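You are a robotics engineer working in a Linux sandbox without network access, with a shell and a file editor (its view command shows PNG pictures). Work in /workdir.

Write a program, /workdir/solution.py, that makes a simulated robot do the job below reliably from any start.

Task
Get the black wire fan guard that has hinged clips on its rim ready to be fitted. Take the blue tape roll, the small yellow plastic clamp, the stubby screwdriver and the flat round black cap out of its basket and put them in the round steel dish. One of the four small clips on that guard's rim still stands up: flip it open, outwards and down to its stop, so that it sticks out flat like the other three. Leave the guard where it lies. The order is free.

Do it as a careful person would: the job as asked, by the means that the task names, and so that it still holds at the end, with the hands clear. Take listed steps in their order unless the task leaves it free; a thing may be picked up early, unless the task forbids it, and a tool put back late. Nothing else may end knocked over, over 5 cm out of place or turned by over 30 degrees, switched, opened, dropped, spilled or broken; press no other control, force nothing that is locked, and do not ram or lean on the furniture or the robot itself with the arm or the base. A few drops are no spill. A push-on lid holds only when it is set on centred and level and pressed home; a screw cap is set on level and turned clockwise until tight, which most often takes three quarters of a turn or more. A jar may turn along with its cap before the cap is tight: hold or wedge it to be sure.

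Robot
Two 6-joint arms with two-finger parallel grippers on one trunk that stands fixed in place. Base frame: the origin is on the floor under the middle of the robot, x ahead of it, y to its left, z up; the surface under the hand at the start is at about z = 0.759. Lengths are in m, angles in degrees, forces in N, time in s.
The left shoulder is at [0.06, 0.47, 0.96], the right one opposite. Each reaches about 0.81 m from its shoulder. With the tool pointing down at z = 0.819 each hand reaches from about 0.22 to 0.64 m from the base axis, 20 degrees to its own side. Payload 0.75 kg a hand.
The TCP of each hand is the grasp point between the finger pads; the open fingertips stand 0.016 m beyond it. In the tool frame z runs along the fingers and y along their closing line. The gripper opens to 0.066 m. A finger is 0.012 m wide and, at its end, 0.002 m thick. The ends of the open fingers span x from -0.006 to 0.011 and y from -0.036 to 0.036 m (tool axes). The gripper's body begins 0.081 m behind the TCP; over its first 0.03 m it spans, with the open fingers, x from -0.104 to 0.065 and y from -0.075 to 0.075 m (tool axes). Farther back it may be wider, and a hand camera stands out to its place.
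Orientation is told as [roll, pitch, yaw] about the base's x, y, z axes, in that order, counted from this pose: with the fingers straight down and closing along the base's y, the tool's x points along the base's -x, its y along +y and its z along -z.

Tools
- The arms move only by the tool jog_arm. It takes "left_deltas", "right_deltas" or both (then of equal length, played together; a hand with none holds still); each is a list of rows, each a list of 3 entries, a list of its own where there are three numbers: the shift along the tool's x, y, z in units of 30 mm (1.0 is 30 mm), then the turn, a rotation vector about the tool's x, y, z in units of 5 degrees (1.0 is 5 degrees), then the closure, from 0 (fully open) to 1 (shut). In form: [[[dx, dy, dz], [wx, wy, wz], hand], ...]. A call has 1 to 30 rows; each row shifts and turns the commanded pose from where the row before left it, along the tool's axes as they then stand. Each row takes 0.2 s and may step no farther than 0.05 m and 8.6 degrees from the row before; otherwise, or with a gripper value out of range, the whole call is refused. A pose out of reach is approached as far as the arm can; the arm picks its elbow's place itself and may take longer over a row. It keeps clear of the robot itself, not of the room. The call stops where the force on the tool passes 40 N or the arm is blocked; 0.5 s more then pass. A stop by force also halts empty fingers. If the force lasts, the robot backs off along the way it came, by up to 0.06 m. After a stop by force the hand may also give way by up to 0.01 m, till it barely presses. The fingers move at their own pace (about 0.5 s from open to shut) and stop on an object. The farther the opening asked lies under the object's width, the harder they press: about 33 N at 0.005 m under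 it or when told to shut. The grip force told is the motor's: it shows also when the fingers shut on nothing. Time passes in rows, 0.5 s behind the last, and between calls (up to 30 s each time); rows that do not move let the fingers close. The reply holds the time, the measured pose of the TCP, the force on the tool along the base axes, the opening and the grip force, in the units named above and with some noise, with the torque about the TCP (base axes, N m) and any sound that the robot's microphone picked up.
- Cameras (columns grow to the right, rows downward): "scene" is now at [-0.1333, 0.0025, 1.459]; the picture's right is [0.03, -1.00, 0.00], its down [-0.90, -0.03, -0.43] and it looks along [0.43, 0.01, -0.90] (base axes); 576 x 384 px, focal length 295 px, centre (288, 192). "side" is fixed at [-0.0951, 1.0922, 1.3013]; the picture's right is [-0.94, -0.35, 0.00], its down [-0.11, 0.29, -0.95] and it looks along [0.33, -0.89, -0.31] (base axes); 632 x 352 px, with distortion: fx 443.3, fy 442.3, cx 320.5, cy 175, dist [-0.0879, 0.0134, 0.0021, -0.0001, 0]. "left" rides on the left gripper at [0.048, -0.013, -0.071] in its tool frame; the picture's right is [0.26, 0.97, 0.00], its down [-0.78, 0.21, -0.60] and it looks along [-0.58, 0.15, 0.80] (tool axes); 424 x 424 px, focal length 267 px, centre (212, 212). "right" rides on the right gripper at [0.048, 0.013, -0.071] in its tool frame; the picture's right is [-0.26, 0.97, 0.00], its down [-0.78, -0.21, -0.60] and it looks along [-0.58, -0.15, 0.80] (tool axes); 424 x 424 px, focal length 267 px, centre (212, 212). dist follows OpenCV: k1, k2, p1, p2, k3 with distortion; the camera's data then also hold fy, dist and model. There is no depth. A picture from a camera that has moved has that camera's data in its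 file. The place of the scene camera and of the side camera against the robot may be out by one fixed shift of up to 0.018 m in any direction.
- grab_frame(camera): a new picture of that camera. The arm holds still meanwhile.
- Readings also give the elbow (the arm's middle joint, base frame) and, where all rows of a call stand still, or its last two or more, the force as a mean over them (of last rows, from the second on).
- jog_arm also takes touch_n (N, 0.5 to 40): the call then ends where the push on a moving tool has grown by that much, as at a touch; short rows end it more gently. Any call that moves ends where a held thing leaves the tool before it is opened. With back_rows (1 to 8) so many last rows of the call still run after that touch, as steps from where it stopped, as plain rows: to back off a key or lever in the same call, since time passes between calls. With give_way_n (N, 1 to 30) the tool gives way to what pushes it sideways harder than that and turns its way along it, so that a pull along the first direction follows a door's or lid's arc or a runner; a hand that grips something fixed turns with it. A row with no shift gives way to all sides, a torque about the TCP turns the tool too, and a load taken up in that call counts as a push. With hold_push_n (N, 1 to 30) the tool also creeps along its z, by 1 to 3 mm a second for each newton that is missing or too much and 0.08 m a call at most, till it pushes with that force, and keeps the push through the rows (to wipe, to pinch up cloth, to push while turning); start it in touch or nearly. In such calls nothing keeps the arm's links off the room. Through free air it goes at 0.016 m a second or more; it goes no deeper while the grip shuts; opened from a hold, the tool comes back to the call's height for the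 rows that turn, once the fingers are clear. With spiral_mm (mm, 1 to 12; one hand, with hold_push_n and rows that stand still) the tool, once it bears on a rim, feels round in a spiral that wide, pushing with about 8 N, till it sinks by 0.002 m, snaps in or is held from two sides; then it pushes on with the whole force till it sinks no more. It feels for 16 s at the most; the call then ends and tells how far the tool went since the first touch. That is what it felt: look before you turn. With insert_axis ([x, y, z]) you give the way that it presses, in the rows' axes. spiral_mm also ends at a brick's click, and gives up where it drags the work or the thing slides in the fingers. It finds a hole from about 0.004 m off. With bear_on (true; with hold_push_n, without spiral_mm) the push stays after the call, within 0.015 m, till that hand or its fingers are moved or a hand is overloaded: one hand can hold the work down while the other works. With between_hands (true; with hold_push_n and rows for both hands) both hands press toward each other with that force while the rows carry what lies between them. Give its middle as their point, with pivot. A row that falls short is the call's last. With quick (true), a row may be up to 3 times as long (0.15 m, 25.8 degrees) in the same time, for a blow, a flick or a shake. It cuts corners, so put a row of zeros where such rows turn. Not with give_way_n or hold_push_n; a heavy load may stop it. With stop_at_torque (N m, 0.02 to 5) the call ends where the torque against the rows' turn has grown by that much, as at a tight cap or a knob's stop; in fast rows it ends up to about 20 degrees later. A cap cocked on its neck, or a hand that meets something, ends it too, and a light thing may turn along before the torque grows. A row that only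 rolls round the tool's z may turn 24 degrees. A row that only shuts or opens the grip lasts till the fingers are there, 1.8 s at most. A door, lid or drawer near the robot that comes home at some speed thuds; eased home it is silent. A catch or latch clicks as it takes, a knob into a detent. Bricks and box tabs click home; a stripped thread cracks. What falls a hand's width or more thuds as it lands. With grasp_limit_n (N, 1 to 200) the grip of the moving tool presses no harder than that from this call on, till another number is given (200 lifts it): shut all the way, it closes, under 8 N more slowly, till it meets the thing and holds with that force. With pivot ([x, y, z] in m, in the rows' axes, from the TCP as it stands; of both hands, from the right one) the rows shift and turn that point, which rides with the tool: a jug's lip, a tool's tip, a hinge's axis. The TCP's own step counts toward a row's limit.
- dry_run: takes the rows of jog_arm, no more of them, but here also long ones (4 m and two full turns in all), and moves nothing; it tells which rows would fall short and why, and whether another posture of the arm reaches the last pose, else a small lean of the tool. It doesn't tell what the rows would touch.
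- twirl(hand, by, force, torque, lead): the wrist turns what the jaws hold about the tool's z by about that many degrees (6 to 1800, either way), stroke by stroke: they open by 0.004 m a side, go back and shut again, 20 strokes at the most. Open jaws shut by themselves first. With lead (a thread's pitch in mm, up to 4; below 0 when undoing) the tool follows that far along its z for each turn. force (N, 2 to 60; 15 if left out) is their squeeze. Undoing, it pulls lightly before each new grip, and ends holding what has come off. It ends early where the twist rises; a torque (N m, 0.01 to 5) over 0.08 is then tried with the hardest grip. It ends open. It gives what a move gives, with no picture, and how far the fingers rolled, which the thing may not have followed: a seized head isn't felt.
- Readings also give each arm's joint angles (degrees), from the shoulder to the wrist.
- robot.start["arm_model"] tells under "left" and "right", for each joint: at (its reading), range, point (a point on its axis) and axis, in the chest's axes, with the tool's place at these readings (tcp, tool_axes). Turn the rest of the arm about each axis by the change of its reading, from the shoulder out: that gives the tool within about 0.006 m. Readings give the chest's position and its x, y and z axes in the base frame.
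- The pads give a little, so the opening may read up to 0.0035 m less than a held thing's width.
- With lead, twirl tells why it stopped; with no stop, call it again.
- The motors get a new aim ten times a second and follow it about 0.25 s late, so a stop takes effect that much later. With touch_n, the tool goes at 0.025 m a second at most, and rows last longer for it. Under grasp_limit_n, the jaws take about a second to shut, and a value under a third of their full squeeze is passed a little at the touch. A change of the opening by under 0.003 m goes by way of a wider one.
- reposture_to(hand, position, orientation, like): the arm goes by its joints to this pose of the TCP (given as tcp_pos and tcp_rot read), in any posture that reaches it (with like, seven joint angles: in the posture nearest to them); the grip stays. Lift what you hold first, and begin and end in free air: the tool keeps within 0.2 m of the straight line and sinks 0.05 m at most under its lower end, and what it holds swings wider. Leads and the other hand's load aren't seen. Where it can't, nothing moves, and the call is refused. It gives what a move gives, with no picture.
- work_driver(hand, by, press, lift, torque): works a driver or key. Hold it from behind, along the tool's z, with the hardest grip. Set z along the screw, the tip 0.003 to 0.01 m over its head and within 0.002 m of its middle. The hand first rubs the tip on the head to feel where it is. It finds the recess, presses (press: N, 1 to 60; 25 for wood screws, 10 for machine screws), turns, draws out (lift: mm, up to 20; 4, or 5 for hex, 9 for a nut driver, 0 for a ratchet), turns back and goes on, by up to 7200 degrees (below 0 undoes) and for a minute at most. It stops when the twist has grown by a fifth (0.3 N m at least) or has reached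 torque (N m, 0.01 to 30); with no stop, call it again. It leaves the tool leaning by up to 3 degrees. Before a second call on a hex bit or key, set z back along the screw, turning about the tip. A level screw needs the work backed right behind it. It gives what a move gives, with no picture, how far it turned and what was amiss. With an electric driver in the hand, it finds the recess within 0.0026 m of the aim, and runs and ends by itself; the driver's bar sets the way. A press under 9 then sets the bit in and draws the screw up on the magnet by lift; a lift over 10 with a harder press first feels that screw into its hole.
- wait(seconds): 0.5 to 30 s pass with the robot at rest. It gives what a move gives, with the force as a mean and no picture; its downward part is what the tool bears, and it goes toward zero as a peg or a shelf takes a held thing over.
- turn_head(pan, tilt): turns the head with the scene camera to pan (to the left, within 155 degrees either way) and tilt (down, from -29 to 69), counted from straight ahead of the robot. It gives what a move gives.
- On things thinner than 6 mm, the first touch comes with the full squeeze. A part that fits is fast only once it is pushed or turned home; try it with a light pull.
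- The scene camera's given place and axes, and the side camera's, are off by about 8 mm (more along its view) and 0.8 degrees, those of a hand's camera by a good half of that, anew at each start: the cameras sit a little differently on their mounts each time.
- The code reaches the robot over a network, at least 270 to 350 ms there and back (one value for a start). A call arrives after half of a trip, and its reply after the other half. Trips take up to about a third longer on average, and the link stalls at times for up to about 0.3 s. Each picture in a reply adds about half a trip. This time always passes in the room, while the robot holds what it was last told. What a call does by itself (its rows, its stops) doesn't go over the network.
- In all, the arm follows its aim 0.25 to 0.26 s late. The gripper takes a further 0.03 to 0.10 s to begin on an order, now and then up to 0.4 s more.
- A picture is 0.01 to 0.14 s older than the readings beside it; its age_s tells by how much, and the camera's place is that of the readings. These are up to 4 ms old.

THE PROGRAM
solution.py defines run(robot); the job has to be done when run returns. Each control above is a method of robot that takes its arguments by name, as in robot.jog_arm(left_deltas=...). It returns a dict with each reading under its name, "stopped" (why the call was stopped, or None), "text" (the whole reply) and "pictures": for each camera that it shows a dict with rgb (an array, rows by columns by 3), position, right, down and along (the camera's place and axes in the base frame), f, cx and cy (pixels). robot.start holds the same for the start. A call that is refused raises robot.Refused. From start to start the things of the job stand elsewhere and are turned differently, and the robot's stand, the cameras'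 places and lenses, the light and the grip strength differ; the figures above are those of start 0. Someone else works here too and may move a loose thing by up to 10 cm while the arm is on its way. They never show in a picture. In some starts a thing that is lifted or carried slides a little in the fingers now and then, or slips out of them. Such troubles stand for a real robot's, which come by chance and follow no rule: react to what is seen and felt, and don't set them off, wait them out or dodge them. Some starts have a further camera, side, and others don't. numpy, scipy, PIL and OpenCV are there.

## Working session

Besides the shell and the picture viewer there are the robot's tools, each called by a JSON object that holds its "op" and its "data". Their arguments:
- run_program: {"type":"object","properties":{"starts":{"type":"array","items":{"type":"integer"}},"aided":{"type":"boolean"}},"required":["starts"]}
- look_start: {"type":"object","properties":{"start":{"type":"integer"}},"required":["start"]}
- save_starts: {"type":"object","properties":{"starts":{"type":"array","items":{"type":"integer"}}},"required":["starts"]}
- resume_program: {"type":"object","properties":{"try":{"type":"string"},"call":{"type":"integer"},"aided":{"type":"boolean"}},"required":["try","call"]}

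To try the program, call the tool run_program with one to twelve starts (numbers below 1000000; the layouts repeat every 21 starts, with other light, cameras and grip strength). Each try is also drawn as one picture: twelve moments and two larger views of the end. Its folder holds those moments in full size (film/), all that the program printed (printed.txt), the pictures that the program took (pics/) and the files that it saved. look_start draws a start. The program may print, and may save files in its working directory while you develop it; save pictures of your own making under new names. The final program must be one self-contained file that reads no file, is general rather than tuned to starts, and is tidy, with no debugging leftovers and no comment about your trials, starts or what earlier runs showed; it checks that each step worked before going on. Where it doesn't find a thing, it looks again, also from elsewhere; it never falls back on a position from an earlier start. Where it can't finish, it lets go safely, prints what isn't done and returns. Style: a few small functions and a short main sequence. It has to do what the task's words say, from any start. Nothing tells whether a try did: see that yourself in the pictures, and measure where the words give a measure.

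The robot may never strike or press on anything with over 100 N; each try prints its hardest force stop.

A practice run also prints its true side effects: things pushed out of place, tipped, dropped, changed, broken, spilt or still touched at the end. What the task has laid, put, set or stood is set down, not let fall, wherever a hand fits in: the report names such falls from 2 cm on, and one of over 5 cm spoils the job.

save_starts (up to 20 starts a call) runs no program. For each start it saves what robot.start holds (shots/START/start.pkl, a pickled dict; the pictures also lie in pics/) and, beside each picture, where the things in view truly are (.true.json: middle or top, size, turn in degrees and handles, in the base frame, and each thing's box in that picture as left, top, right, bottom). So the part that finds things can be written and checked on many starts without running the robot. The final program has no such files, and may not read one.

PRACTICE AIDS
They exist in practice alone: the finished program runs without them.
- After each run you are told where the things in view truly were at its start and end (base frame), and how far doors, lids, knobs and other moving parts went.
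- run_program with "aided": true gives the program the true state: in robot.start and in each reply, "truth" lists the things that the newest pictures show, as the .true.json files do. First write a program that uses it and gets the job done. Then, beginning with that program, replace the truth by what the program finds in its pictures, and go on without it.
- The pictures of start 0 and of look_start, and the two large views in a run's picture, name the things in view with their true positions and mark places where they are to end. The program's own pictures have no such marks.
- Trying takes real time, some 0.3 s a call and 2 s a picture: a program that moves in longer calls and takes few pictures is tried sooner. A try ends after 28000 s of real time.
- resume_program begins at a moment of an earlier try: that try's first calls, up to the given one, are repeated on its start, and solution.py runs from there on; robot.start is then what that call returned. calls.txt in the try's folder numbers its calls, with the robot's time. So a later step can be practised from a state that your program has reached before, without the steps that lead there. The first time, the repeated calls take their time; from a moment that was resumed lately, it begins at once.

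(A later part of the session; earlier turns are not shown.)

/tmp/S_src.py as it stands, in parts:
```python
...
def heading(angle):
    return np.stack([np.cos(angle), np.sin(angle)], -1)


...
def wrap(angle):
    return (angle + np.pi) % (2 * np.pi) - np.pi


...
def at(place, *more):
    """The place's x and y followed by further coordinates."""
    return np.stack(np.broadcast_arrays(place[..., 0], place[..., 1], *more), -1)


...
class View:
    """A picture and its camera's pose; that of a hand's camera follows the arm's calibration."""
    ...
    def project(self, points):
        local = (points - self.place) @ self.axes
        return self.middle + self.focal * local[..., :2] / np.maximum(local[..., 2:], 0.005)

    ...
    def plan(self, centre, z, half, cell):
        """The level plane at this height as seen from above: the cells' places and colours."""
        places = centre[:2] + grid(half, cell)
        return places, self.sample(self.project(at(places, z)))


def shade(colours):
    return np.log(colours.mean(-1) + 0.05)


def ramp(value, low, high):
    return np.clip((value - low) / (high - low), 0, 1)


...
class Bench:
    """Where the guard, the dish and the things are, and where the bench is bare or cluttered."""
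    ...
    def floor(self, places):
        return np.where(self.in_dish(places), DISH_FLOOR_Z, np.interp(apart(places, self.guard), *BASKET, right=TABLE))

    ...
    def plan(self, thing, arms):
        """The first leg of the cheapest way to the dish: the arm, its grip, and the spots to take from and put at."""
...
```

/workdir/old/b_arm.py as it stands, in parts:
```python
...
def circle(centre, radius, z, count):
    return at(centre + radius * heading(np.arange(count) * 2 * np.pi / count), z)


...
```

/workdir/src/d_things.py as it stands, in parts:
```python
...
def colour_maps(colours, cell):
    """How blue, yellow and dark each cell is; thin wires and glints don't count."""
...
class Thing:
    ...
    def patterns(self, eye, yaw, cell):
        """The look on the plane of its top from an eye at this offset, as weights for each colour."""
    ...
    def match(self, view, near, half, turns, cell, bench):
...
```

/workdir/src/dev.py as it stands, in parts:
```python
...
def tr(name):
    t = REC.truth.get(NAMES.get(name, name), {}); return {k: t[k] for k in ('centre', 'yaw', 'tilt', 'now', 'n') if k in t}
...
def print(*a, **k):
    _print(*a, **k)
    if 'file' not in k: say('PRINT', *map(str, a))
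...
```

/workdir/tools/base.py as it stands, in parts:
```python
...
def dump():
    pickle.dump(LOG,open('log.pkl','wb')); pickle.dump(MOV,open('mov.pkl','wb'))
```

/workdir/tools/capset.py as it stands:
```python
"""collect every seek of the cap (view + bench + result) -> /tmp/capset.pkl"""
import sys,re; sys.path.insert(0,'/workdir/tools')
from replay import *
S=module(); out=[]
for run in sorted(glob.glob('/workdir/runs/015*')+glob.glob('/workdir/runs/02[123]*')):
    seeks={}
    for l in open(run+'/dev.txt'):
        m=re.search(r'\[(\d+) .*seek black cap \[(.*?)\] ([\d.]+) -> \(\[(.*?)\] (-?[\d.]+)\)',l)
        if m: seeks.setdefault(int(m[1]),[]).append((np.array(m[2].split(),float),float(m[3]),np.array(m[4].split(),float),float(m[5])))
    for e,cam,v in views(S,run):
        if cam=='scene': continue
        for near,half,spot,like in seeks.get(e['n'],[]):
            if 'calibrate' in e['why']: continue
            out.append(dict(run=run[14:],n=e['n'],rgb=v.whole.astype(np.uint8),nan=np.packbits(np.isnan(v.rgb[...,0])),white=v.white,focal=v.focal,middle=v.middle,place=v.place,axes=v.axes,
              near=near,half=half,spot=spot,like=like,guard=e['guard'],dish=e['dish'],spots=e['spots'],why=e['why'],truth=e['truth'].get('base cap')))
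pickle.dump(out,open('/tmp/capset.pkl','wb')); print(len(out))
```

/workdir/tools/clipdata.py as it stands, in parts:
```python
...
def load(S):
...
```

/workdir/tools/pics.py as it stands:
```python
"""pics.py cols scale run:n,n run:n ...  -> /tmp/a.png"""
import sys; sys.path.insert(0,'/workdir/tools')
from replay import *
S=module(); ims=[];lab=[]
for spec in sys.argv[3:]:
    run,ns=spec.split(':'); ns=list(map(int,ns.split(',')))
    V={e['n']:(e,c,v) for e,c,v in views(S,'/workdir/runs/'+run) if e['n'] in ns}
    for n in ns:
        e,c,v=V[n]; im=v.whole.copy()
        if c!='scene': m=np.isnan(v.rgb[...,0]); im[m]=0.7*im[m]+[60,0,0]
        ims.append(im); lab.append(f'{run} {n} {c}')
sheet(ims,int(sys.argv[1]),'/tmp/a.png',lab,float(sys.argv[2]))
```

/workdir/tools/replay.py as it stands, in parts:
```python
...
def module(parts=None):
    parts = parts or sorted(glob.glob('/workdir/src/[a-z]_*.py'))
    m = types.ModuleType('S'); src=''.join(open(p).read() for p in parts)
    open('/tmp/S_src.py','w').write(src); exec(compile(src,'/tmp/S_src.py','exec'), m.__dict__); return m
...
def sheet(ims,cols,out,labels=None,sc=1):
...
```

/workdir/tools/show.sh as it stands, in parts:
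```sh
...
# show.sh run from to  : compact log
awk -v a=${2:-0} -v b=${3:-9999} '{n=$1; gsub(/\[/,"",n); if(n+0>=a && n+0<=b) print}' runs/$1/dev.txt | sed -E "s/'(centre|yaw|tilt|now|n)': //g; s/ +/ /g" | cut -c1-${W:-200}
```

```bash
cd /workdir; f() { grep -v " mv \|rings" runs/$1/dev.txt | sed -E "s/'(centre|yaw|tilt|now|n)': //g; s/ +/ /g; s/ \{\}//g" | cut -c1-150; }; f 026_start124 | sed -n '12,40p'; echo ======; f 026_start127 | sed -n '14,200p' | grep -v "seek.* 0.16 "
```

```text
[15 35s] seek stubby screwdriver [0.42 0.19 0. ] 0.16 -> ([0.43 0.2196 0.05 ] 0.7926)
[15 35s] seek yellow clamp [0.42 0.19 0. ] 0.16 -> ([0.3812 0.138 5.3978] 0.7876)
[15 35s] seek black cap [0.42 0.19 0. ] 0.16 -> ([0.4608 0.14 0. ] 0.7988)
[17 42s] mark 257.0313 1.1459 0.9348
[23 55s] mark 256.7448 91.6732 0.9147
[23 55s] CLIP
[23 55s] PLAN black cap (left (0.049 0 0 0.0 0.0 0) [0.4608 0.14 4.7124] [ 0.352 -0.0035 4.7124])
[25 59s] seek black cap [0.4608 0.14 4.7124] 0.05 -> ([0.4608 0.136 4.7124] 0.8262)
[32 70s] lower left 0.0
[33 72s] grip left 0.0 0.0481
[41 86s] lower left 4.5
[42 87s] grip left 0.0551 0.0551
[43 89s] PLAN black cap (right (0.049 0 0 3.1416 0.0 0) [ 0.352 -0.0035 10.472 ] [ 0.3904 -0.1677 3.4034])
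[46 100s] seek black cap [ 0.352 -0.0035 10.472 ] 0.05 -> ([ 0.3528 -0.0055 10.472 ] 0.9865)
[53 111s] lower right 0.7
[54 113s] grip right 0.0 0.0485
[57 118s] dish ([ 0.376 -0.182] 0.1917) [ 17. -10.]
[60 123s] lower right 26.2
[60 123s] PRINT Trouble: the black cap does not get down
[69 138s] lower right 0.8
[70 140s] grip right 0.0555 0.0555
[74 148s] dish ([ 0.384 -0.222] 0.5964) [ 34. -222.]
[74 148s] clips [255. 139. 345. 65.]
[74 148s] CHART True [0.422 0.188] [ 0.384 -0.222]
[78 157s] CAL right [ 0.0499 0.0147 -0.0742] [-4.0996 -1.2027] [-0.0041 0.0187 -0.0014]
[80 162s] dish ([ 0.377 -0.219] 0.5773) [-7. 3.]
[80 162s] seek black cap [ 0.377 -0.219 0. ] 0.064 -> ([ 0.4334 -0.1842 0. ] 0.1838)
[80 162s] seek yellow clamp [ 0.377 -0.219 0. ] 0.064 -> ([ 0.315 -0.233 0. ] 0.0)
[80 162s] seek stubby screwdriver [ 0.377 -0.219 0. ] 0.064 -> ([ 0.323 -0.221 0.5236] 0.0509)
======
[17 42s] mark 256.7762 1.1459 0.9193
[23 56s] mark 256.9194 89.9544 0.9347
[23 56s] CLIP
[23 56s] PLAN black cap (left (0.049 0 0 0.0 0.0 0) [0.45 0.1208 4.7124] [ 0.3345 -0.0195 10.9956])
[25 59s] seek black cap [0.45 0.1208 4.7124] 0.05 -> ([0.452 0.1188 4.7124] 0.7847)
[32 70s] lower left -0.4
[33 71s] grip left 0.0 0.0485
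[41 85s] lower left 3.3
[42 87s] grip left 0.0551 0.0551
[43 89s] PLAN black cap (right (0.049 0 0 0.0 0.0 0) [ 0.3345 -0.0195 14.1372] [ 0.3883 -0.1046 7.5922])
[46 99s] seek black cap [ 0.3345 -0.0195 14.1372] 0.05 -> ([ 0.3381 -0.0195 14.1372] 0.9869)
[53 109s] lower right 0.6
[54 111s] grip right 0.0 0.0481
[57 115s] dish ([ 0.385 -0.136] 0.4532) [1. 0.]
[64 126s] lower right 2.0
[65 127s] grip right 0.0551 0.0551
[68 131s] dish ([ 0.385 -0.136] 0.6908) [0. 0.]
[68 131s] seek black cap [ 0.385 -0.136 0. ] 0.064 -> ([ 0.3902 -0.106 0. ] 0.9763)
[68 131s] PLAN yellow clamp (left (0.014 0 0 0.0 0.0 0) [0.37 0.12 5.4978] [ 0.335 -0.007 4.4214])
[71 141s] seek yellow clamp [0.37 0.12 5.4978] 0.05 -> ([0.372 0.1208 5.5478] 0.8846)
[78 151s] lower left -0.7
[79 153s] grip left 0.0 0.0
[79 153s] PRINT Trouble: the yellow clamp is not in the fingers
[80 154s] grip left 0.007 0.0059
[84 162s] dish ([ 0.382 -0.14 ] 0.6078) [ 32. -140.]
[84 162s] clips [138. 344. 254. 64.]
[84 162s] CHART True [0.412 0.172] [ 0.382 -0.14 ]
[88 170s] CAL right [ 0.0467 0.0197 -0.0682] [ 1.3981 -0.8487] [ 0.0031 -0.0125 0.0047]
[90 175s] dish ([ 0.386 -0.136] 0.7368) [4. 4.]
[90 175s] seek black cap [ 0.386 -0.136 0. ] 0.064 -> ([ 0.392 -0.1052 0. ] 0.9533)
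[90 175s] seek yellow clamp [ 0.386 -0.136 0. ] 0.064 -> ([ 0.324 -0.15 0. ] 0.0)
[90 175s] seek stubby screwdriver [ 0.386 -0.136 0. ] 0.064 -> ([ 0.332 -0.102 3.6652] 0.1557)
[90 175s] seek tape roll [ 0.386 -0.136 0. ] 0.064 -> ([ 0.334 -0.126 0. ] 0.0501)
[95 186s] CAL left [ 0.0499 -0.0165 -0.072 ] [-1.3384 -0.3081] [-0.0097 -0.0163 -0.0005]
[95 186s] PLAN yellow clamp (left (0.014 0 0 0.0 0.4 0) [0.4528 0.1088 5.7596] [ 0.3365 -0.0195 5.9922])
[97 193s] seek yellow clamp [0.4528 0.1088 5.7596] 0.05 -> ([0.4468 0.1036 5.8096] 0.8903)
[105 205s] lower left -2.2
[106 206s] grip left 0.0 0.0129
[115 221s] lower left 1.3
[116 222s] grip left 0.0199 0.02
[117 224s] PLAN yellow clamp (right (0.014 0 0 0.0 0.0 0) [ 0.3365 -0.0195 5.9922] [ 0.3753 -0.1768 7.0394])
[120 235s] seek yellow clamp [ 0.3365 -0.0195 5.9922] 0.05 -> ([ 0.3433 -0.0163 5.9422] 0.8693)
[127 245s] lower right 2.0
[128 247s] grip right 0.0 0.0129
[131 252s] dish ([ 0.385 -0.136] 0.7092) [-1. 0.]
[137 261s] lower right 5.5
[138 262s] grip right 0.0199 0.02
[141 266s] dish ([ 0.386 -0.136] 0.7303) [1. 0.]
[141 266s] seek black cap [ 0.386 -0.136 0. ] 0.064 -> ([ 0.392 -0.1056 0. ] 0.97)
[141 266s] seek yellow clamp [ 0.386 -0.136 0. ] 0.064 -> ([ 0.378 -0.1748 0.6854] 0.869)
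[141 266s] PLAN stubby screwdriver (left (0.035 0 0 0.0 0.2 0) [0.422 0.2004 0. ] [ 0.3365 -0.0195 10.472 ])
[144 275s] seek stubby screwdriver [0.422 0.2004 0. ] 0.05 -> ([0.418 0.1972 0. ] 0.8565)
[149 283s] lower left -0.3
[150 285s] grip left 0.0 0.0333
[163 309s] lower left -2.0
[164 311s] grip left 0.0399 0.04
[165 313s] PLAN stubby screwdriver (right (0.035 0 0 3.1416 0.0 0) [ 0.3365 -0.0195 10.472 ] [ 0.3529 -0.1366 5.236 ])
[168 323s] seek stubby screwdriver [ 0.3365 -0.0195 10.472 ] 0.05 -> ([ 0.3473 -0.0167 10.422 ] 0.9254)
[173 332s] lower right -0.6
[174 333s] grip right 0.0 0.0326
[177 339s] dish ([ 0.384 -0.134] 0.6471) [-2. 2.]
[181 346s] lower right 55.5
[185 354s] grip right 0.0 0.034
[186 359s] STOPPED stopped in row 18 (right hand): the held thing left the tool; the commanded pose is now the measured one | time_s: 358.8;left_tcp_p
[186 359s] PRINT Trouble: the right arm stopped: stopped in row 18 (right hand): the held thing left the tool; the commanded pose is now the measured 
[199 380s] lower right -2.0
[200 382s] grip right 0.007 0.0059
[204 390s] dish ([ 0.376 -0.138] 0.6208) [ 26. -138.]
[204 390s] clips [139. 255. 345. 65.]
[204 390s] CHART True [0.41 0.17] [ 0.376 -0.138]
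[208 399s] CAL right [ 0.0467 0.0197 -0.0684] [ 1.4611 -0.9729] [ 0.0014 -0.0148 0.004 ]
[210 404s] dish ([ 0.381 -0.135] 0.7152) [5. 3.]
[210 404s] seek black cap [ 0.381 -0.135 0. ] 0.064 -> ([ 0.375 -0.1022 0. ] 0.7751)
[210 404s] seek yellow clamp [ 0.381 -0.135 0. ] 0.064 -> ([ 0.3314 -0.121 1.2472] 0.7587)
[210 404s] seek stubby screwdriver [ 0.381 -0.135 0. ] 0.064 -> ([ 0.337 -0.101 3.1416] 0.1311)
[210 404s] seek tape roll [ 0.381 -0.135 0. ] 0.064 -> ([ 0.327 -0.131 0. ] 0.0489)
[215 415s] CAL left [ 0.0501 -0.0165 -0.0722] [-1.0552 -0.4387] [-0.0106 -0.0158 -0.0005]
[217 421s] seek stubby screwdriver [0.406 0.2052 0.1618] 0.05 -> ([0.402 0.2064 0.2118] 0.4372)
[219 423s] seek stubby screwdriver [0.376 0.1544 5.0742] 0.05 -> ([0.3704 0.1572 8.2658] 0.4515)
[219 423s] seek stubby screwdriver [0.3955 0.0175 0. ] 0.38 -> ([ 0.3019 -0.0157 1.5708] 0.6776)
[222 434s] seek stubby screwdriver [ 0.3019 -0.0157 1.5708] 0.05 -> ([ 0.3059 -0.0177 1.5708] 0.9213)
[222 434s] PLAN stubby screwdriver (right (0.035 0 0 0.0 0.0 0) [ 0.3059 -0.0177 1.5708] [ 0.3564 -0.1259 7.0686])
[224 436s] seek stubby screwdriver [ 0.3059 -0.0177 1.5708] 0.05 -> ([ 0.3059 -0.0169 1.5708] 0.9322)
[229 445s] lower right -0.6
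[230 446s] grip right 0.0 0.0329
[233 452s] dish ([ 0.382 -0.136] 0.5772) [ 1. -1.]
[242 466s] lower right 4.9
[243 469s] grip right 0.0396 0.0392
[246 472s] dish ([ 0.38 -0.135] 0.7004) [-2. 1.]
[246 472s] seek stubby screwdriver [ 0.38 -0.135 0. ] 0.064 -> ([ 0.3524 -0.1274 3.877 ] 0.6554)
[246 472s] PRINT Trouble: not everything that was put in the dish is seen to lie there
[249 478s] dish ([ 0.378 -0.138] 0.6082) [ 28. -138.]
[249 478s] clips [139. 255. 345. 65.]
[249 478s] CHART True [0.41 0.17] [ 0.378 -0.138]
[253 487s] CAL right [ 0.0467 0.0197 -0.0682] [ 1.3845 -1.0513] [ 0.0012 -0.0146 0.0034]
[255 492s] dish ([ 0.381 -0.135] 0.6942) [3. 3.]
[255 492s] seek black cap [ 0.381 -0.135 0. ] 0.064 -> ([ 0.3286 -0.1502 0. ] 0.334)
[255 492s] seek yellow clamp [ 0.381 -0.135 0. ] 0.064 -> ([ 0.3246 -0.1142 -0.1 ] 0.4553)
[255 492s] seek stubby screwdriver [ 0.381 -0.135 0. ] 0.064 -> ([ 0.3534 -0.1274 3.877 ] 0.6612)
[255 492s] seek tape roll [ 0.381 -0.135 0. ] 0.064 -> ([ 0.365 -0.129 0. ] 0.2266)
[260 504s] CAL left [ 0.0499 -0.0165 -0.072 ] [-1.734 -0.3327] [-0.0132 -0.0201 0.0002]
[262 509s] seek black cap [0.4108 0.1744 0. ] 0.05 -> ([0.406 0.1708 0. ] 0.3738)
[262 509s] seek yellow clamp [0.3955 0.0175 0. ] 0.38 -> ([ 0.3339 -0.1217 1.259 ] 0.5526)
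[265 518s] seek yellow clamp [ 0.3339 -0.1217 1.259 ] 0.05 -> ([ 0.3319 -0.1201 1.259 ] 0.7742)
[265 518s] seek black cap [0.3955 0.0175 0. ] 0.38 -> ([ 0.3579 -0.1341 0. ] 0.5615)
[267 520s] seek black cap [ 0.3579 -0.1341 0. ] 0.05 -> ([ 0.3767 -0.1013 0. ] 0.5776)
[267 520s] PLAN stubby screwdriver (right (0.035 0 0 3.1416 0.0 0) [ 0.3534 -0.1274 3.877 ] [ 0.3804 -0.1019 3.6652])
[269 522s] seek stubby screwdriver [ 0.3534 -0.1274 3.877 ] 0.05 -> ([ 0.3554 -0.1314 4.0388] 0.7559)
[269 522s] PLAN stubby screwdriver (right (0.035 0 0 3.1416 0.0 0) [ 0.3554 -0.1314 4.0388] [ 0.3804 -0.1019 3.6652])
[271 525s] seek stubby screwdriver [ 0.3554 -0.1314 4.0388] 0.05 -> ([ 0.3554 -0.1306 4.0888] 0.7303)
[277 534s] lower right 4.7
[278 536s] grip right 0.0 0.0337
[281 540s] dish ([ 0.38 -0.137] 0.499) [-1. -2.]
[289 553s] lower right 8.5
[290 555s] grip right 0.0407 0.0403
[293 558s] dish ([ 0.381 -0.135] 0.6435) [1. 2.]
[293 558s] seek stubby screwdriver [ 0.381 -0.135 0. ] 0.064 -> ([ 0.377 -0.0978 3.5152] 0.6201)
[293 558s] PLAN tape roll (left (0.014 0 0.0237 3.1416 0.0 0) [0.3592 0.1968 2.3562] [ 0.333 -0.02 8.1158])
[296 567s] seek tape roll [0.3592 0.1968 2.3562] 0.05 -> ([0.356 0.1948 2.3562] 0.8479)
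[301 575s] lower left 0.8
[302 576s] grip left 0.0 0.0133
[313 595s] lower left 2.0
[314 597s] grip left 0.0199 0.02
[315 599s] PLAN tape roll (right (0.014 0 0.0237 0.0 0.0 0) [ 0.333 -0.02 13.6136] [ 0.3802 -0.1605 7.0686])
[318 609s] seek tape roll [ 0.333 -0.02 13.6136] 0.05 -> ([ 0.3418 -0.018 13.6136] 0.8199)
[323 616s] lower right -0.5
[324 618s] grip right 0.0 0.0137
[327 623s] dish ([ 0.381 -0.136] 0.5717) [ 0. -1.]
[336 637s] lower right 0.3
[337 638s] grip right 0.0207 0.0207
[340 642s] dish ([ 0.38 -0.135] 0.665) [-1. 1.]
[340 642s] seek stubby screwdriver [ 0.38 -0.135 0. ] 0.064 -> ([ 0.3788 -0.0954 3.5152] 0.6114)
[340 642s] seek tape roll [ 0.38 -0.135 0. ] 0.064 -> ([ 0.382 -0.159 0. ] 0.8292)
[343 651s] mark 256.6329 92.8192 0.9543
[343 651s] CLIP
[344 656s] PRINT Done.
```

View /workdir/runs/026_start127/film.png

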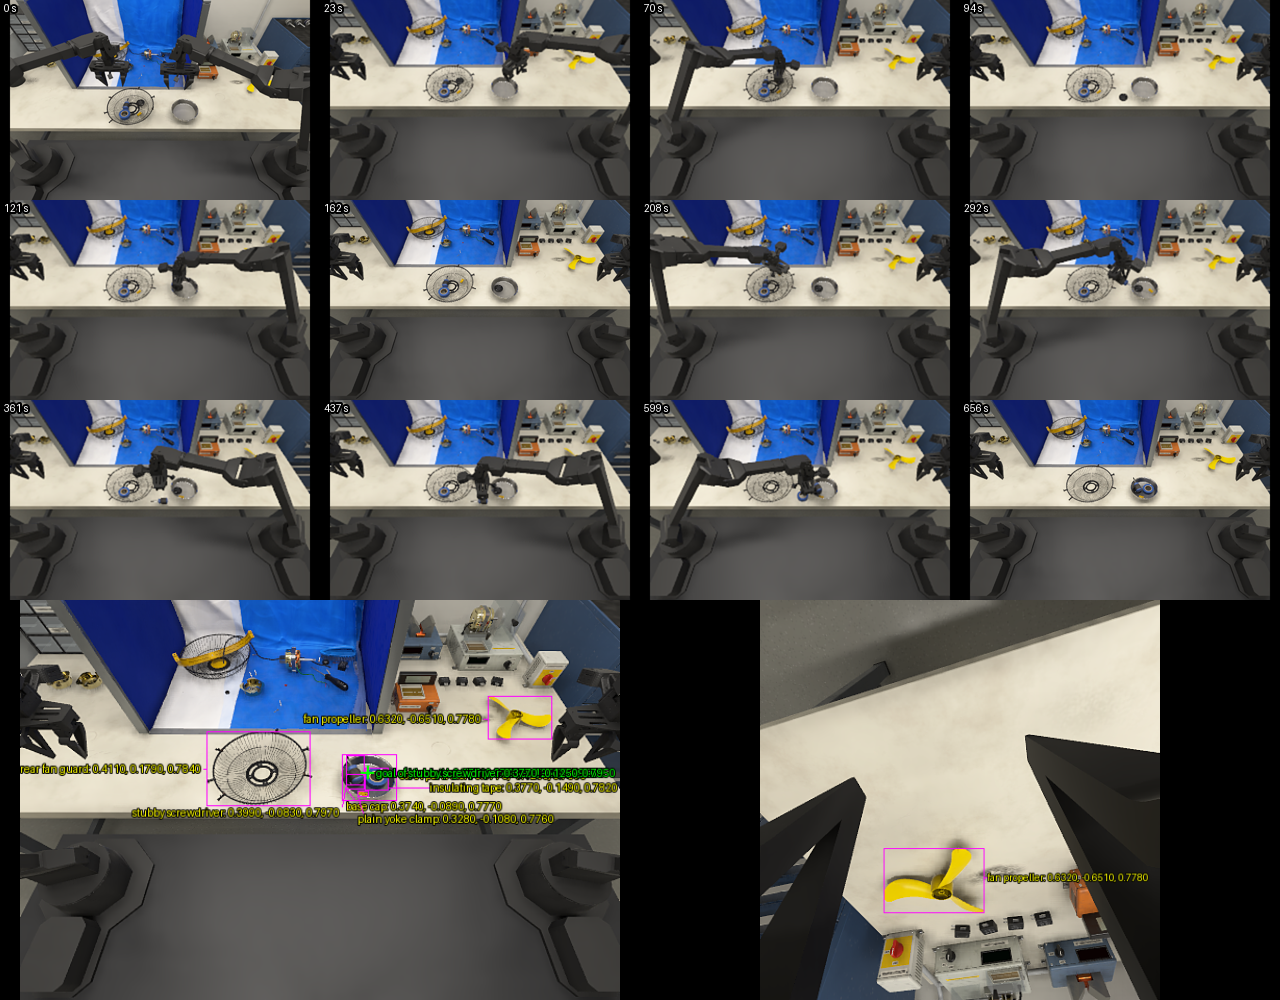

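```bash
cd /workdir && export OMP_NUM_THREADS=1 && python3 tools/pics.py 4 1.0 026_start127:177,210,222,233,246,269,293,340
```

```text
(no output)
```

View /tmp/a.png

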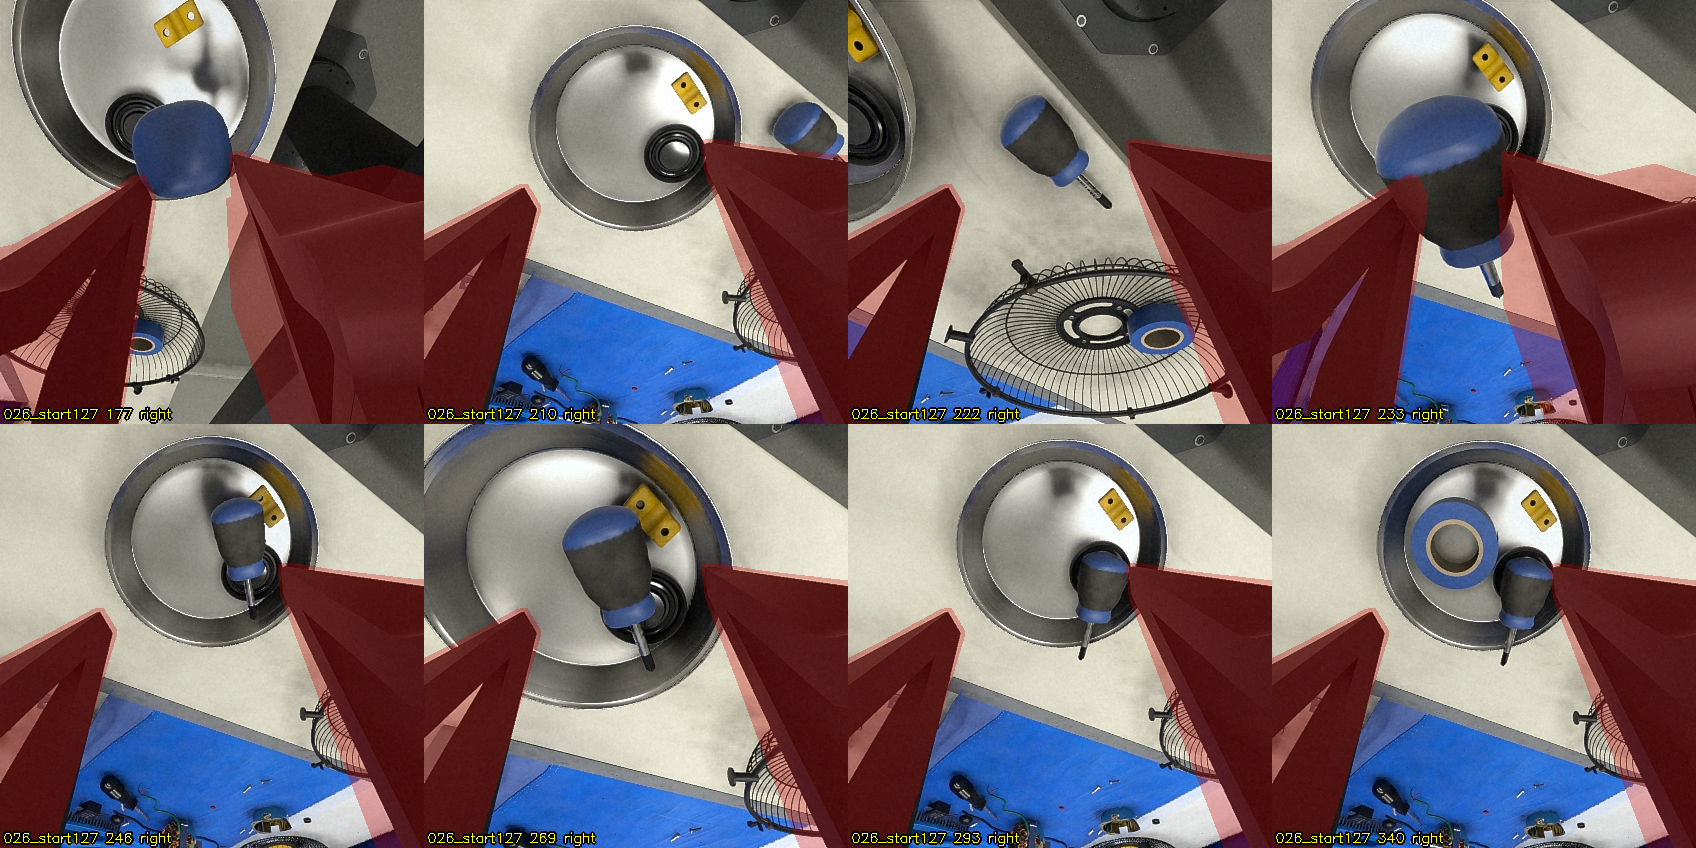

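```bash
cd /workdir && export OMP_NUM_THREADS=1 && sed -e 's/black cap/stubby screwdriver/; s/capset.pkl/sdset.pkl/g; s/02\[123\]/02[123456]/; s/base cap/stubby screwdriver/' tools/capset.py > tools/sdset.py && python3 tools/sdset.py && cat > /tmp/sd.py <<'E'
import sys; sys.path.insert(0,'/workdir/tools')
from replay import *
from scipy import ndimage
S=module(); D=[d for d in pickle.load(open('/tmp/sdset.pkl','rb'))]
def mk(d):
    v=S.View.__new__(S.View); v.whole=d['rgb'].astype(np.float32); m=np.unpackbits(d['nan'])[:424*424].reshape(424,424)>0
    v.rgb=np.where(m[...,None],np.nan,v.whole).astype(np.float32)
    for k in('white','focal','middle','place','axes'): setattr(v,k,d[k])
    b=S.Bench(); b.guard,b.dish=d['guard'],d['dish']; b.corner=np.array([-1,-1.]); b.worktop=np.ones((400,400),bool)
    for t in b.things: t.spot=d['spots'][t.name]
    return v,b
E
cat > /tmp/sd1.py <<'E'
import sys; sys.path.insert(0,'/tmp')
from sd import *
# per view and direction: inside/outside means for each colour at the best fine match
R=[]
for i,d in enumerate(D):
    if d['like']<0.5 or d['half']>0.1 or i%2!=int(sys.argv[1]): continue
    v,b=mk(d); t=b.things[2]; row=[]
    for flip in (0,np.pi):
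        near=d['spot']+[0,0,flip]
        sp,l=t.match(v,near,0.014,np.linspace(-0.3,0.3,7),0.001,b)
        z=b.floor(sp)+t.height; pl,col=v.plan(sp,z,t.length+0.025,0.0008); maps=S.colour_maps(col,0.0008); pat=t.patterns(v.place-S.at(sp,z),sp[2],0.0008)
        row.append((sp,l,{k:((maps[k]*pat[k].clip(0)).sum(),-(maps[k]*pat[k].clip(max=0)).sum()) for k in pat}))
    R.append((i,row))
pickle.dump(R,open(f'/tmp/R{sys.argv[1]}.pkl','wb'))
E
python3 /tmp/sd1.py 0 & (sleep 2; python3 /tmp/sd1.py 1); wait; python3 - <<'E'
import sys; sys.path.insert(0,'/tmp')
from sd import *
R=pickle.load(open('/tmp/R0.pkl','rb'))+pickle.load(open('/tmp/R1.pkl','rb'))
R.sort(key=lambda r:r[1][0][1]-r[1][1][1])
print(len(R),np.percentile([r[1][0][1]-r[1][1][1] for r in R],[0,5,10,25,50,75]).round(2))
for i,row in R[:32]:
    d=D[i]; tr=d['truth']
    print(d['run'],d['n'],d['half'],'' if not tr else round(float(np.degrees(S.wrap(row[0][0][2]-np.radians(tr['yaw']))))),*[f"| {l:.2f} "+' '.join(f'{k} {a:.2f}-{c:.2f}' for k,(a,c) in sorted(f.items())) for sp,l,f in row])
E
```

```text
511
300 [-0.17  0.03  0.05  0.11  0.17  0.22]
023_start107 139 0.05 -165 | 0.71 blue 0.89-0.10 dark 0.83-0.20 | 0.87 blue 0.93-0.03 dark 0.95-0.11
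022_start114 470 0.064  | 0.56 blue 0.85-0.25 dark 0.62-0.13 | 0.59 blue 0.71-0.18 dark 0.77-0.11
022_start114 359 0.064  | 0.57 blue 0.89-0.23 dark 0.62-0.11 | 0.59 blue 0.68-0.14 dark 0.79-0.12
022_start114 433 0.064  | 0.58 blue 0.88-0.23 dark 0.65-0.13 | 0.60 blue 0.68-0.14 dark 0.82-0.14
023_start112 230 0.05 16 | 0.51 blue 0.48-0.03 dark 0.69-0.10 | 0.51 blue 0.45-0.02 dark 0.74-0.15
023_start112 184 0.05 25 | 0.48 blue 0.44-0.03 dark 0.65-0.10 | 0.48 blue 0.41-0.03 dark 0.72-0.16
023_start112 253 0.05 21 | 0.51 blue 0.28-0.04 dark 0.73-0.13 | 0.51 blue 0.43-0.02 dark 0.78-0.16
023_start112 207 0.05 16 | 0.52 blue 0.48-0.03 dark 0.69-0.09 | 0.51 blue 0.45-0.02 dark 0.73-0.15
023_start112 276 0.05 19 | 0.51 blue 0.49-0.02 dark 0.67-0.10 | 0.50 blue 0.43-0.02 dark 0.75-0.16
026_start127 246 0.064  | 0.65 blue 0.92-0.13 dark 0.83-0.29 | 0.64 blue 0.81-0.06 dark 0.90-0.36
026_start127 255 0.064  | 0.66 blue 0.91-0.13 dark 0.82-0.27 | 0.64 blue 0.81-0.07 dark 0.91-0.37
022_start114 348 0.05  | 0.57 blue 0.96-0.17 dark 0.61-0.20 | 0.55 blue 0.71-0.17 dark 0.77-0.23
022_start114 286 0.064  | 0.60 blue 0.71-0.16 dark 0.79-0.13 | 0.57 blue 0.88-0.23 dark 0.63-0.14
022_start114 303 0.064  | 0.60 blue 0.70-0.15 dark 0.78-0.12 | 0.57 blue 0.87-0.22 dark 0.62-0.12
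025_start114 175 0.064 3 | 0.73 blue 0.94-0.04 dark 0.98-0.37 | 0.70 blue 0.90-0.08 dark 0.89-0.28
022_start114 507 0.064  | 0.60 blue 0.69-0.16 dark 0.77-0.10 | 0.57 blue 0.88-0.24 dark 0.61-0.12
022_start114 320 0.064  | 0.60 blue 0.70-0.15 dark 0.79-0.12 | 0.57 blue 0.88-0.24 dark 0.61-0.13
022_start114 396 0.064  | 0.60 blue 0.70-0.15 dark 0.80-0.12 | 0.57 blue 0.88-0.24 dark 0.61-0.11
022_start119 228 0.064  | 0.71 blue 0.85-0.04 dark 0.98-0.35 | 0.68 blue 0.81-0.07 dark 0.93-0.32
015_start20 173 0.064 0 | 0.76 blue 0.93-0.08 dark 0.90-0.22 | 0.72 blue 0.90-0.09 dark 0.84-0.18
022_start119 274 0.064  | 0.68 blue 0.91-0.09 dark 0.97-0.42 | 0.64 blue 0.81-0.12 dark 0.95-0.36
015_start20 149 0.064 -3 | 0.82 blue 0.93-0.06 dark 0.91-0.15 | 0.78 blue 0.74-0.08 dark 0.87-0.18
025_start114 218 0.064 3 | 0.70 blue 0.91-0.05 dark 0.97-0.39 | 0.67 blue 0.92-0.13 dark 0.91-0.35
026_start127 271 0.05  | 0.74 blue 0.93-0.14 dark 0.89-0.23 | 0.70 blue 0.76-0.07 dark 0.97-0.30
021_start100 223 0.064  | 0.75 blue 0.92-0.06 dark 0.98-0.31 | 0.71 blue 0.95-0.13 dark 0.89-0.26
025_start119 215 0.064 3 | 0.70 blue 0.93-0.04 dark 0.96-0.39 | 0.66 blue 0.88-0.07 dark 0.89-0.34
026_start126 163 0.064  | 0.76 blue 0.84-0.04 dark 0.97-0.24 | 0.72 blue 0.90-0.08 dark 0.88-0.25
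021_start100 175 0.064  | 0.76 blue 0.89-0.05 dark 0.97-0.26 | 0.71 blue 0.90-0.10 dark 0.89-0.24
015_start43 206 0.064 -3 | 0.73 blue 0.87-0.06 dark 0.97-0.31 | 0.68 blue 0.89-0.13 dark 0.90-0.26
026_start129 206 0.064  | 0.75 blue 0.94-0.05 dark 0.97-0.33 | 0.71 blue 0.92-0.12 dark 0.88-0.25
025_start119 261 0.064 2 | 0.69 blue 0.92-0.04 dark 0.96-0.41 | 0.64 blue 0.86-0.10 dark 0.92-0.35
022_start113 190 0.064  | 0.76 blue 0.96-0.05 dark 0.97-0.34 | 0.70 blue 0.93-0.13 dark 0.89-0.28
```

```bash
cd /workdir && export OMP_NUM_THREADS=1 && cat > /tmp/sd2.py <<'E'
import sys; sys.path.insert(0,'/tmp')
from sd import *
R=pickle.load(open('/tmp/R0.pkl','rb'))+pickle.load(open('/tmp/R1.pkl','rb'))
cell=0.0008; out=[]
bad={('023_start107',139)}|{('026_start127',n) for n in (246,255,269,271,293,340)}
for i,row in R:
    d=D[i]
    if d['run'] in('023_start112','022_start114') and d['like']<0.65: continue
    v,b=mk(d); t=b.things[2]; res=[]
    if (d['run'],d['n']) in bad: row=row[::-1]
    for sp,l,f in row:
        z=b.floor(sp)+t.height; pl,col=v.plan(sp,z,t.length+0.025,cell)
        t.parts=[(c if c!='any' else 'steel',p) for c,p in t.parts]
        pat=t.patterns(v.place-S.at(sp,z),sp[2],cell)['steel']
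        sh=S.shade(col)
        down,across=np.gradient(cv2.GaussianBlur(sh,(5,5),0.8)); e=np.nan_to_num(down+1j*across)
        ms=[]
        for soft in (0.03,0.08):
            mag=1-1/(1+np.abs(e/soft)**2)
            ms+=[mag,-mag*np.cos(2*(np.angle(e)-sp[2]))]
        sh0=np.nan_to_num(sh,nan=-0.7).astype(np.float32)
        med=cv2.medianBlur(sh0,5)
        ms.append(S.ramp(cv2.morphologyEx(med,cv2.MORPH_BLACKHAT,np.ones((13,13),np.uint8)),0.2,0.7))
        res.append([l]+[(m*pat).sum() for m in ms]+[(m*pat.clip(0)).sum() for m in ms])
    out.append((d['run'],d['n'],d['half'],np.array(res)))
pickle.dump(out,open('/tmp/out.pkl','wb'))
A=np.array([o[3] for o in out]); low=(A[:,0,0]-A[:,1,0])<0.1
np.set_printoptions(precision=2,suppress=True,linewidth=200)
print('n',len(A),low.sum())
for k in range(1,A.shape[2]):
    dm=A[:,0,k]-A[:,1,k]
    print(k,'right',np.percentile(A[:,0,k],[0,10,50]),'wrong',np.percentile(A[:,1,k],[50,90,100]),'diff low',np.percentile(dm[low],[0,10,50]),'diff all',np.percentile(dm,[0,10,50]),'total',np.sort(A[:,0,0]-A[:,1,0]+0.3*dm)[:8])
E
python3 /tmp/sd2.py
```

```text
n 277 46
1 right [-0.4   0.04  0.2 ] wrong [-0.19 -0.02  0.18] diff low [-0.2  -0.02  0.34] diff all [-0.24  0.18  0.38] total [-0.14 -0.11 -0.02 -0.    0.03  0.03  0.04  0.04]
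2 right [-0.29  0.09  0.26] wrong [-0.2  -0.01  0.34] diff low [-0.49  0.15  0.51] diff all [-0.49  0.23  0.45] total [-0.05 -0.05 -0.03 -0.03  0.    0.01  0.08  0.09]
3 right [-0.33  0.09  0.23] wrong [-0.11 -0.    0.22] diff low [-0.21  0.07  0.27] diff all [-0.21  0.17  0.33] total [-0.15 -0.13  0.    0.01  0.02  0.04  0.05  0.06]
4 right [-0.24  0.11  0.24] wrong [-0.11  0.    0.27] diff low [-0.37  0.07  0.39] diff all [-0.37  0.16  0.35] total [-0.08 -0.05 -0.04 -0.03 -0.02 -0.02  0.03  0.11]
5 right [-0.16  0.06  0.19] wrong [-0.03  0.11  0.27] diff low [-0.21 -0.03  0.14] diff all [-0.21  0.03  0.2 ] total [-0.14 -0.14 -0.02 -0.    0.01  0.02  0.04  0.05]
6 right [0.   0.57 0.82] wrong [0.37 0.57 0.77] diff low [-0.2   0.    0.41] diff all [-0.27  0.19  0.43] total [-0.13 -0.1  -0.01  0.01  0.03  0.04  0.04  0.06]
7 right [-0.23  0.21  0.34] wrong [-0.15 -0.01  0.36] diff low [-0.5   0.18  0.54] diff all [-0.5   0.25  0.49] total [-0.06 -0.04 -0.03 -0.02  0.01  0.01  0.09  0.1 ]
8 right [0.   0.37 0.58] wrong [0.21 0.34 0.6 ] diff low [-0.18  0.1   0.31] diff all [-0.18  0.18  0.37] total [-0.14 -0.12  0.01  0.02  0.03  0.05  0.06  0.07]
9 right [-0.19  0.16  0.27] wrong [-0.09 -0.    0.28] diff low [-0.37  0.1   0.42] diff all [-0.37  0.18  0.38] total [-0.06 -0.04 -0.03 -0.02 -0.02 -0.01  0.04  0.11]
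10 right [0.   0.11 0.25] wrong [0.01 0.2  0.38] diff low [-0.17 -0.03  0.14] diff all [-0.2   0.02  0.2 ] total [-0.14 -0.13 -0.01  0.01  0.01  0.03  0.03  0.05]
```

```bash
cd /workdir && export OMP_NUM_THREADS=1 && cat > /tmp/sd3.py <<'E'
import sys; sys.path.insert(0,'/tmp')
from sd import *
R=dict(pickle.load(open('/tmp/R0.pkl','rb'))+pickle.load(open('/tmp/R1.pkl','rb')))
out=pickle.load(open('/tmp/out.pkl','rb'))
out.sort(key=lambda o:o[3][0,0]-o[3][1,0]+0.3*(o[3][0,2]-o[3][1,2]))
ims=[];lab=[]
bad={('023_start107',139)}|{('026_start127',n) for n in (246,255,269,271,293,340)}
for o in out[:12]:
    i=[i for i in R if (D[i]['run'],D[i]['n'],D[i]['half'])==o[:3]][0]; v,b=mk(D[i]); im=v.whole.copy()
    row=R[i][::-1] if o[:2] in bad else R[i]
    for (sp,l,f),c in zip(row,((0,255,0),(255,0,0))):
        for p in v.project(S.at(sp[:2]+np.array([0,0.03,0.045,0.067])[:,None]*S.heading(sp[2]),b.floor(sp)+0.0165)): cv2.circle(im,tuple(np.round(p).astype(int).tolist()),2,c,-1)
    ims.append(im[:330]); lab.append(f'{o[0]} {o[1]} {o[3][:,0].round(2)} {o[3][:,2].round(2)}')
sheet(ims,4,'/tmp/a.png',lab,1)
E
python3 /tmp/sd3.py
```

```text
(no output)
```

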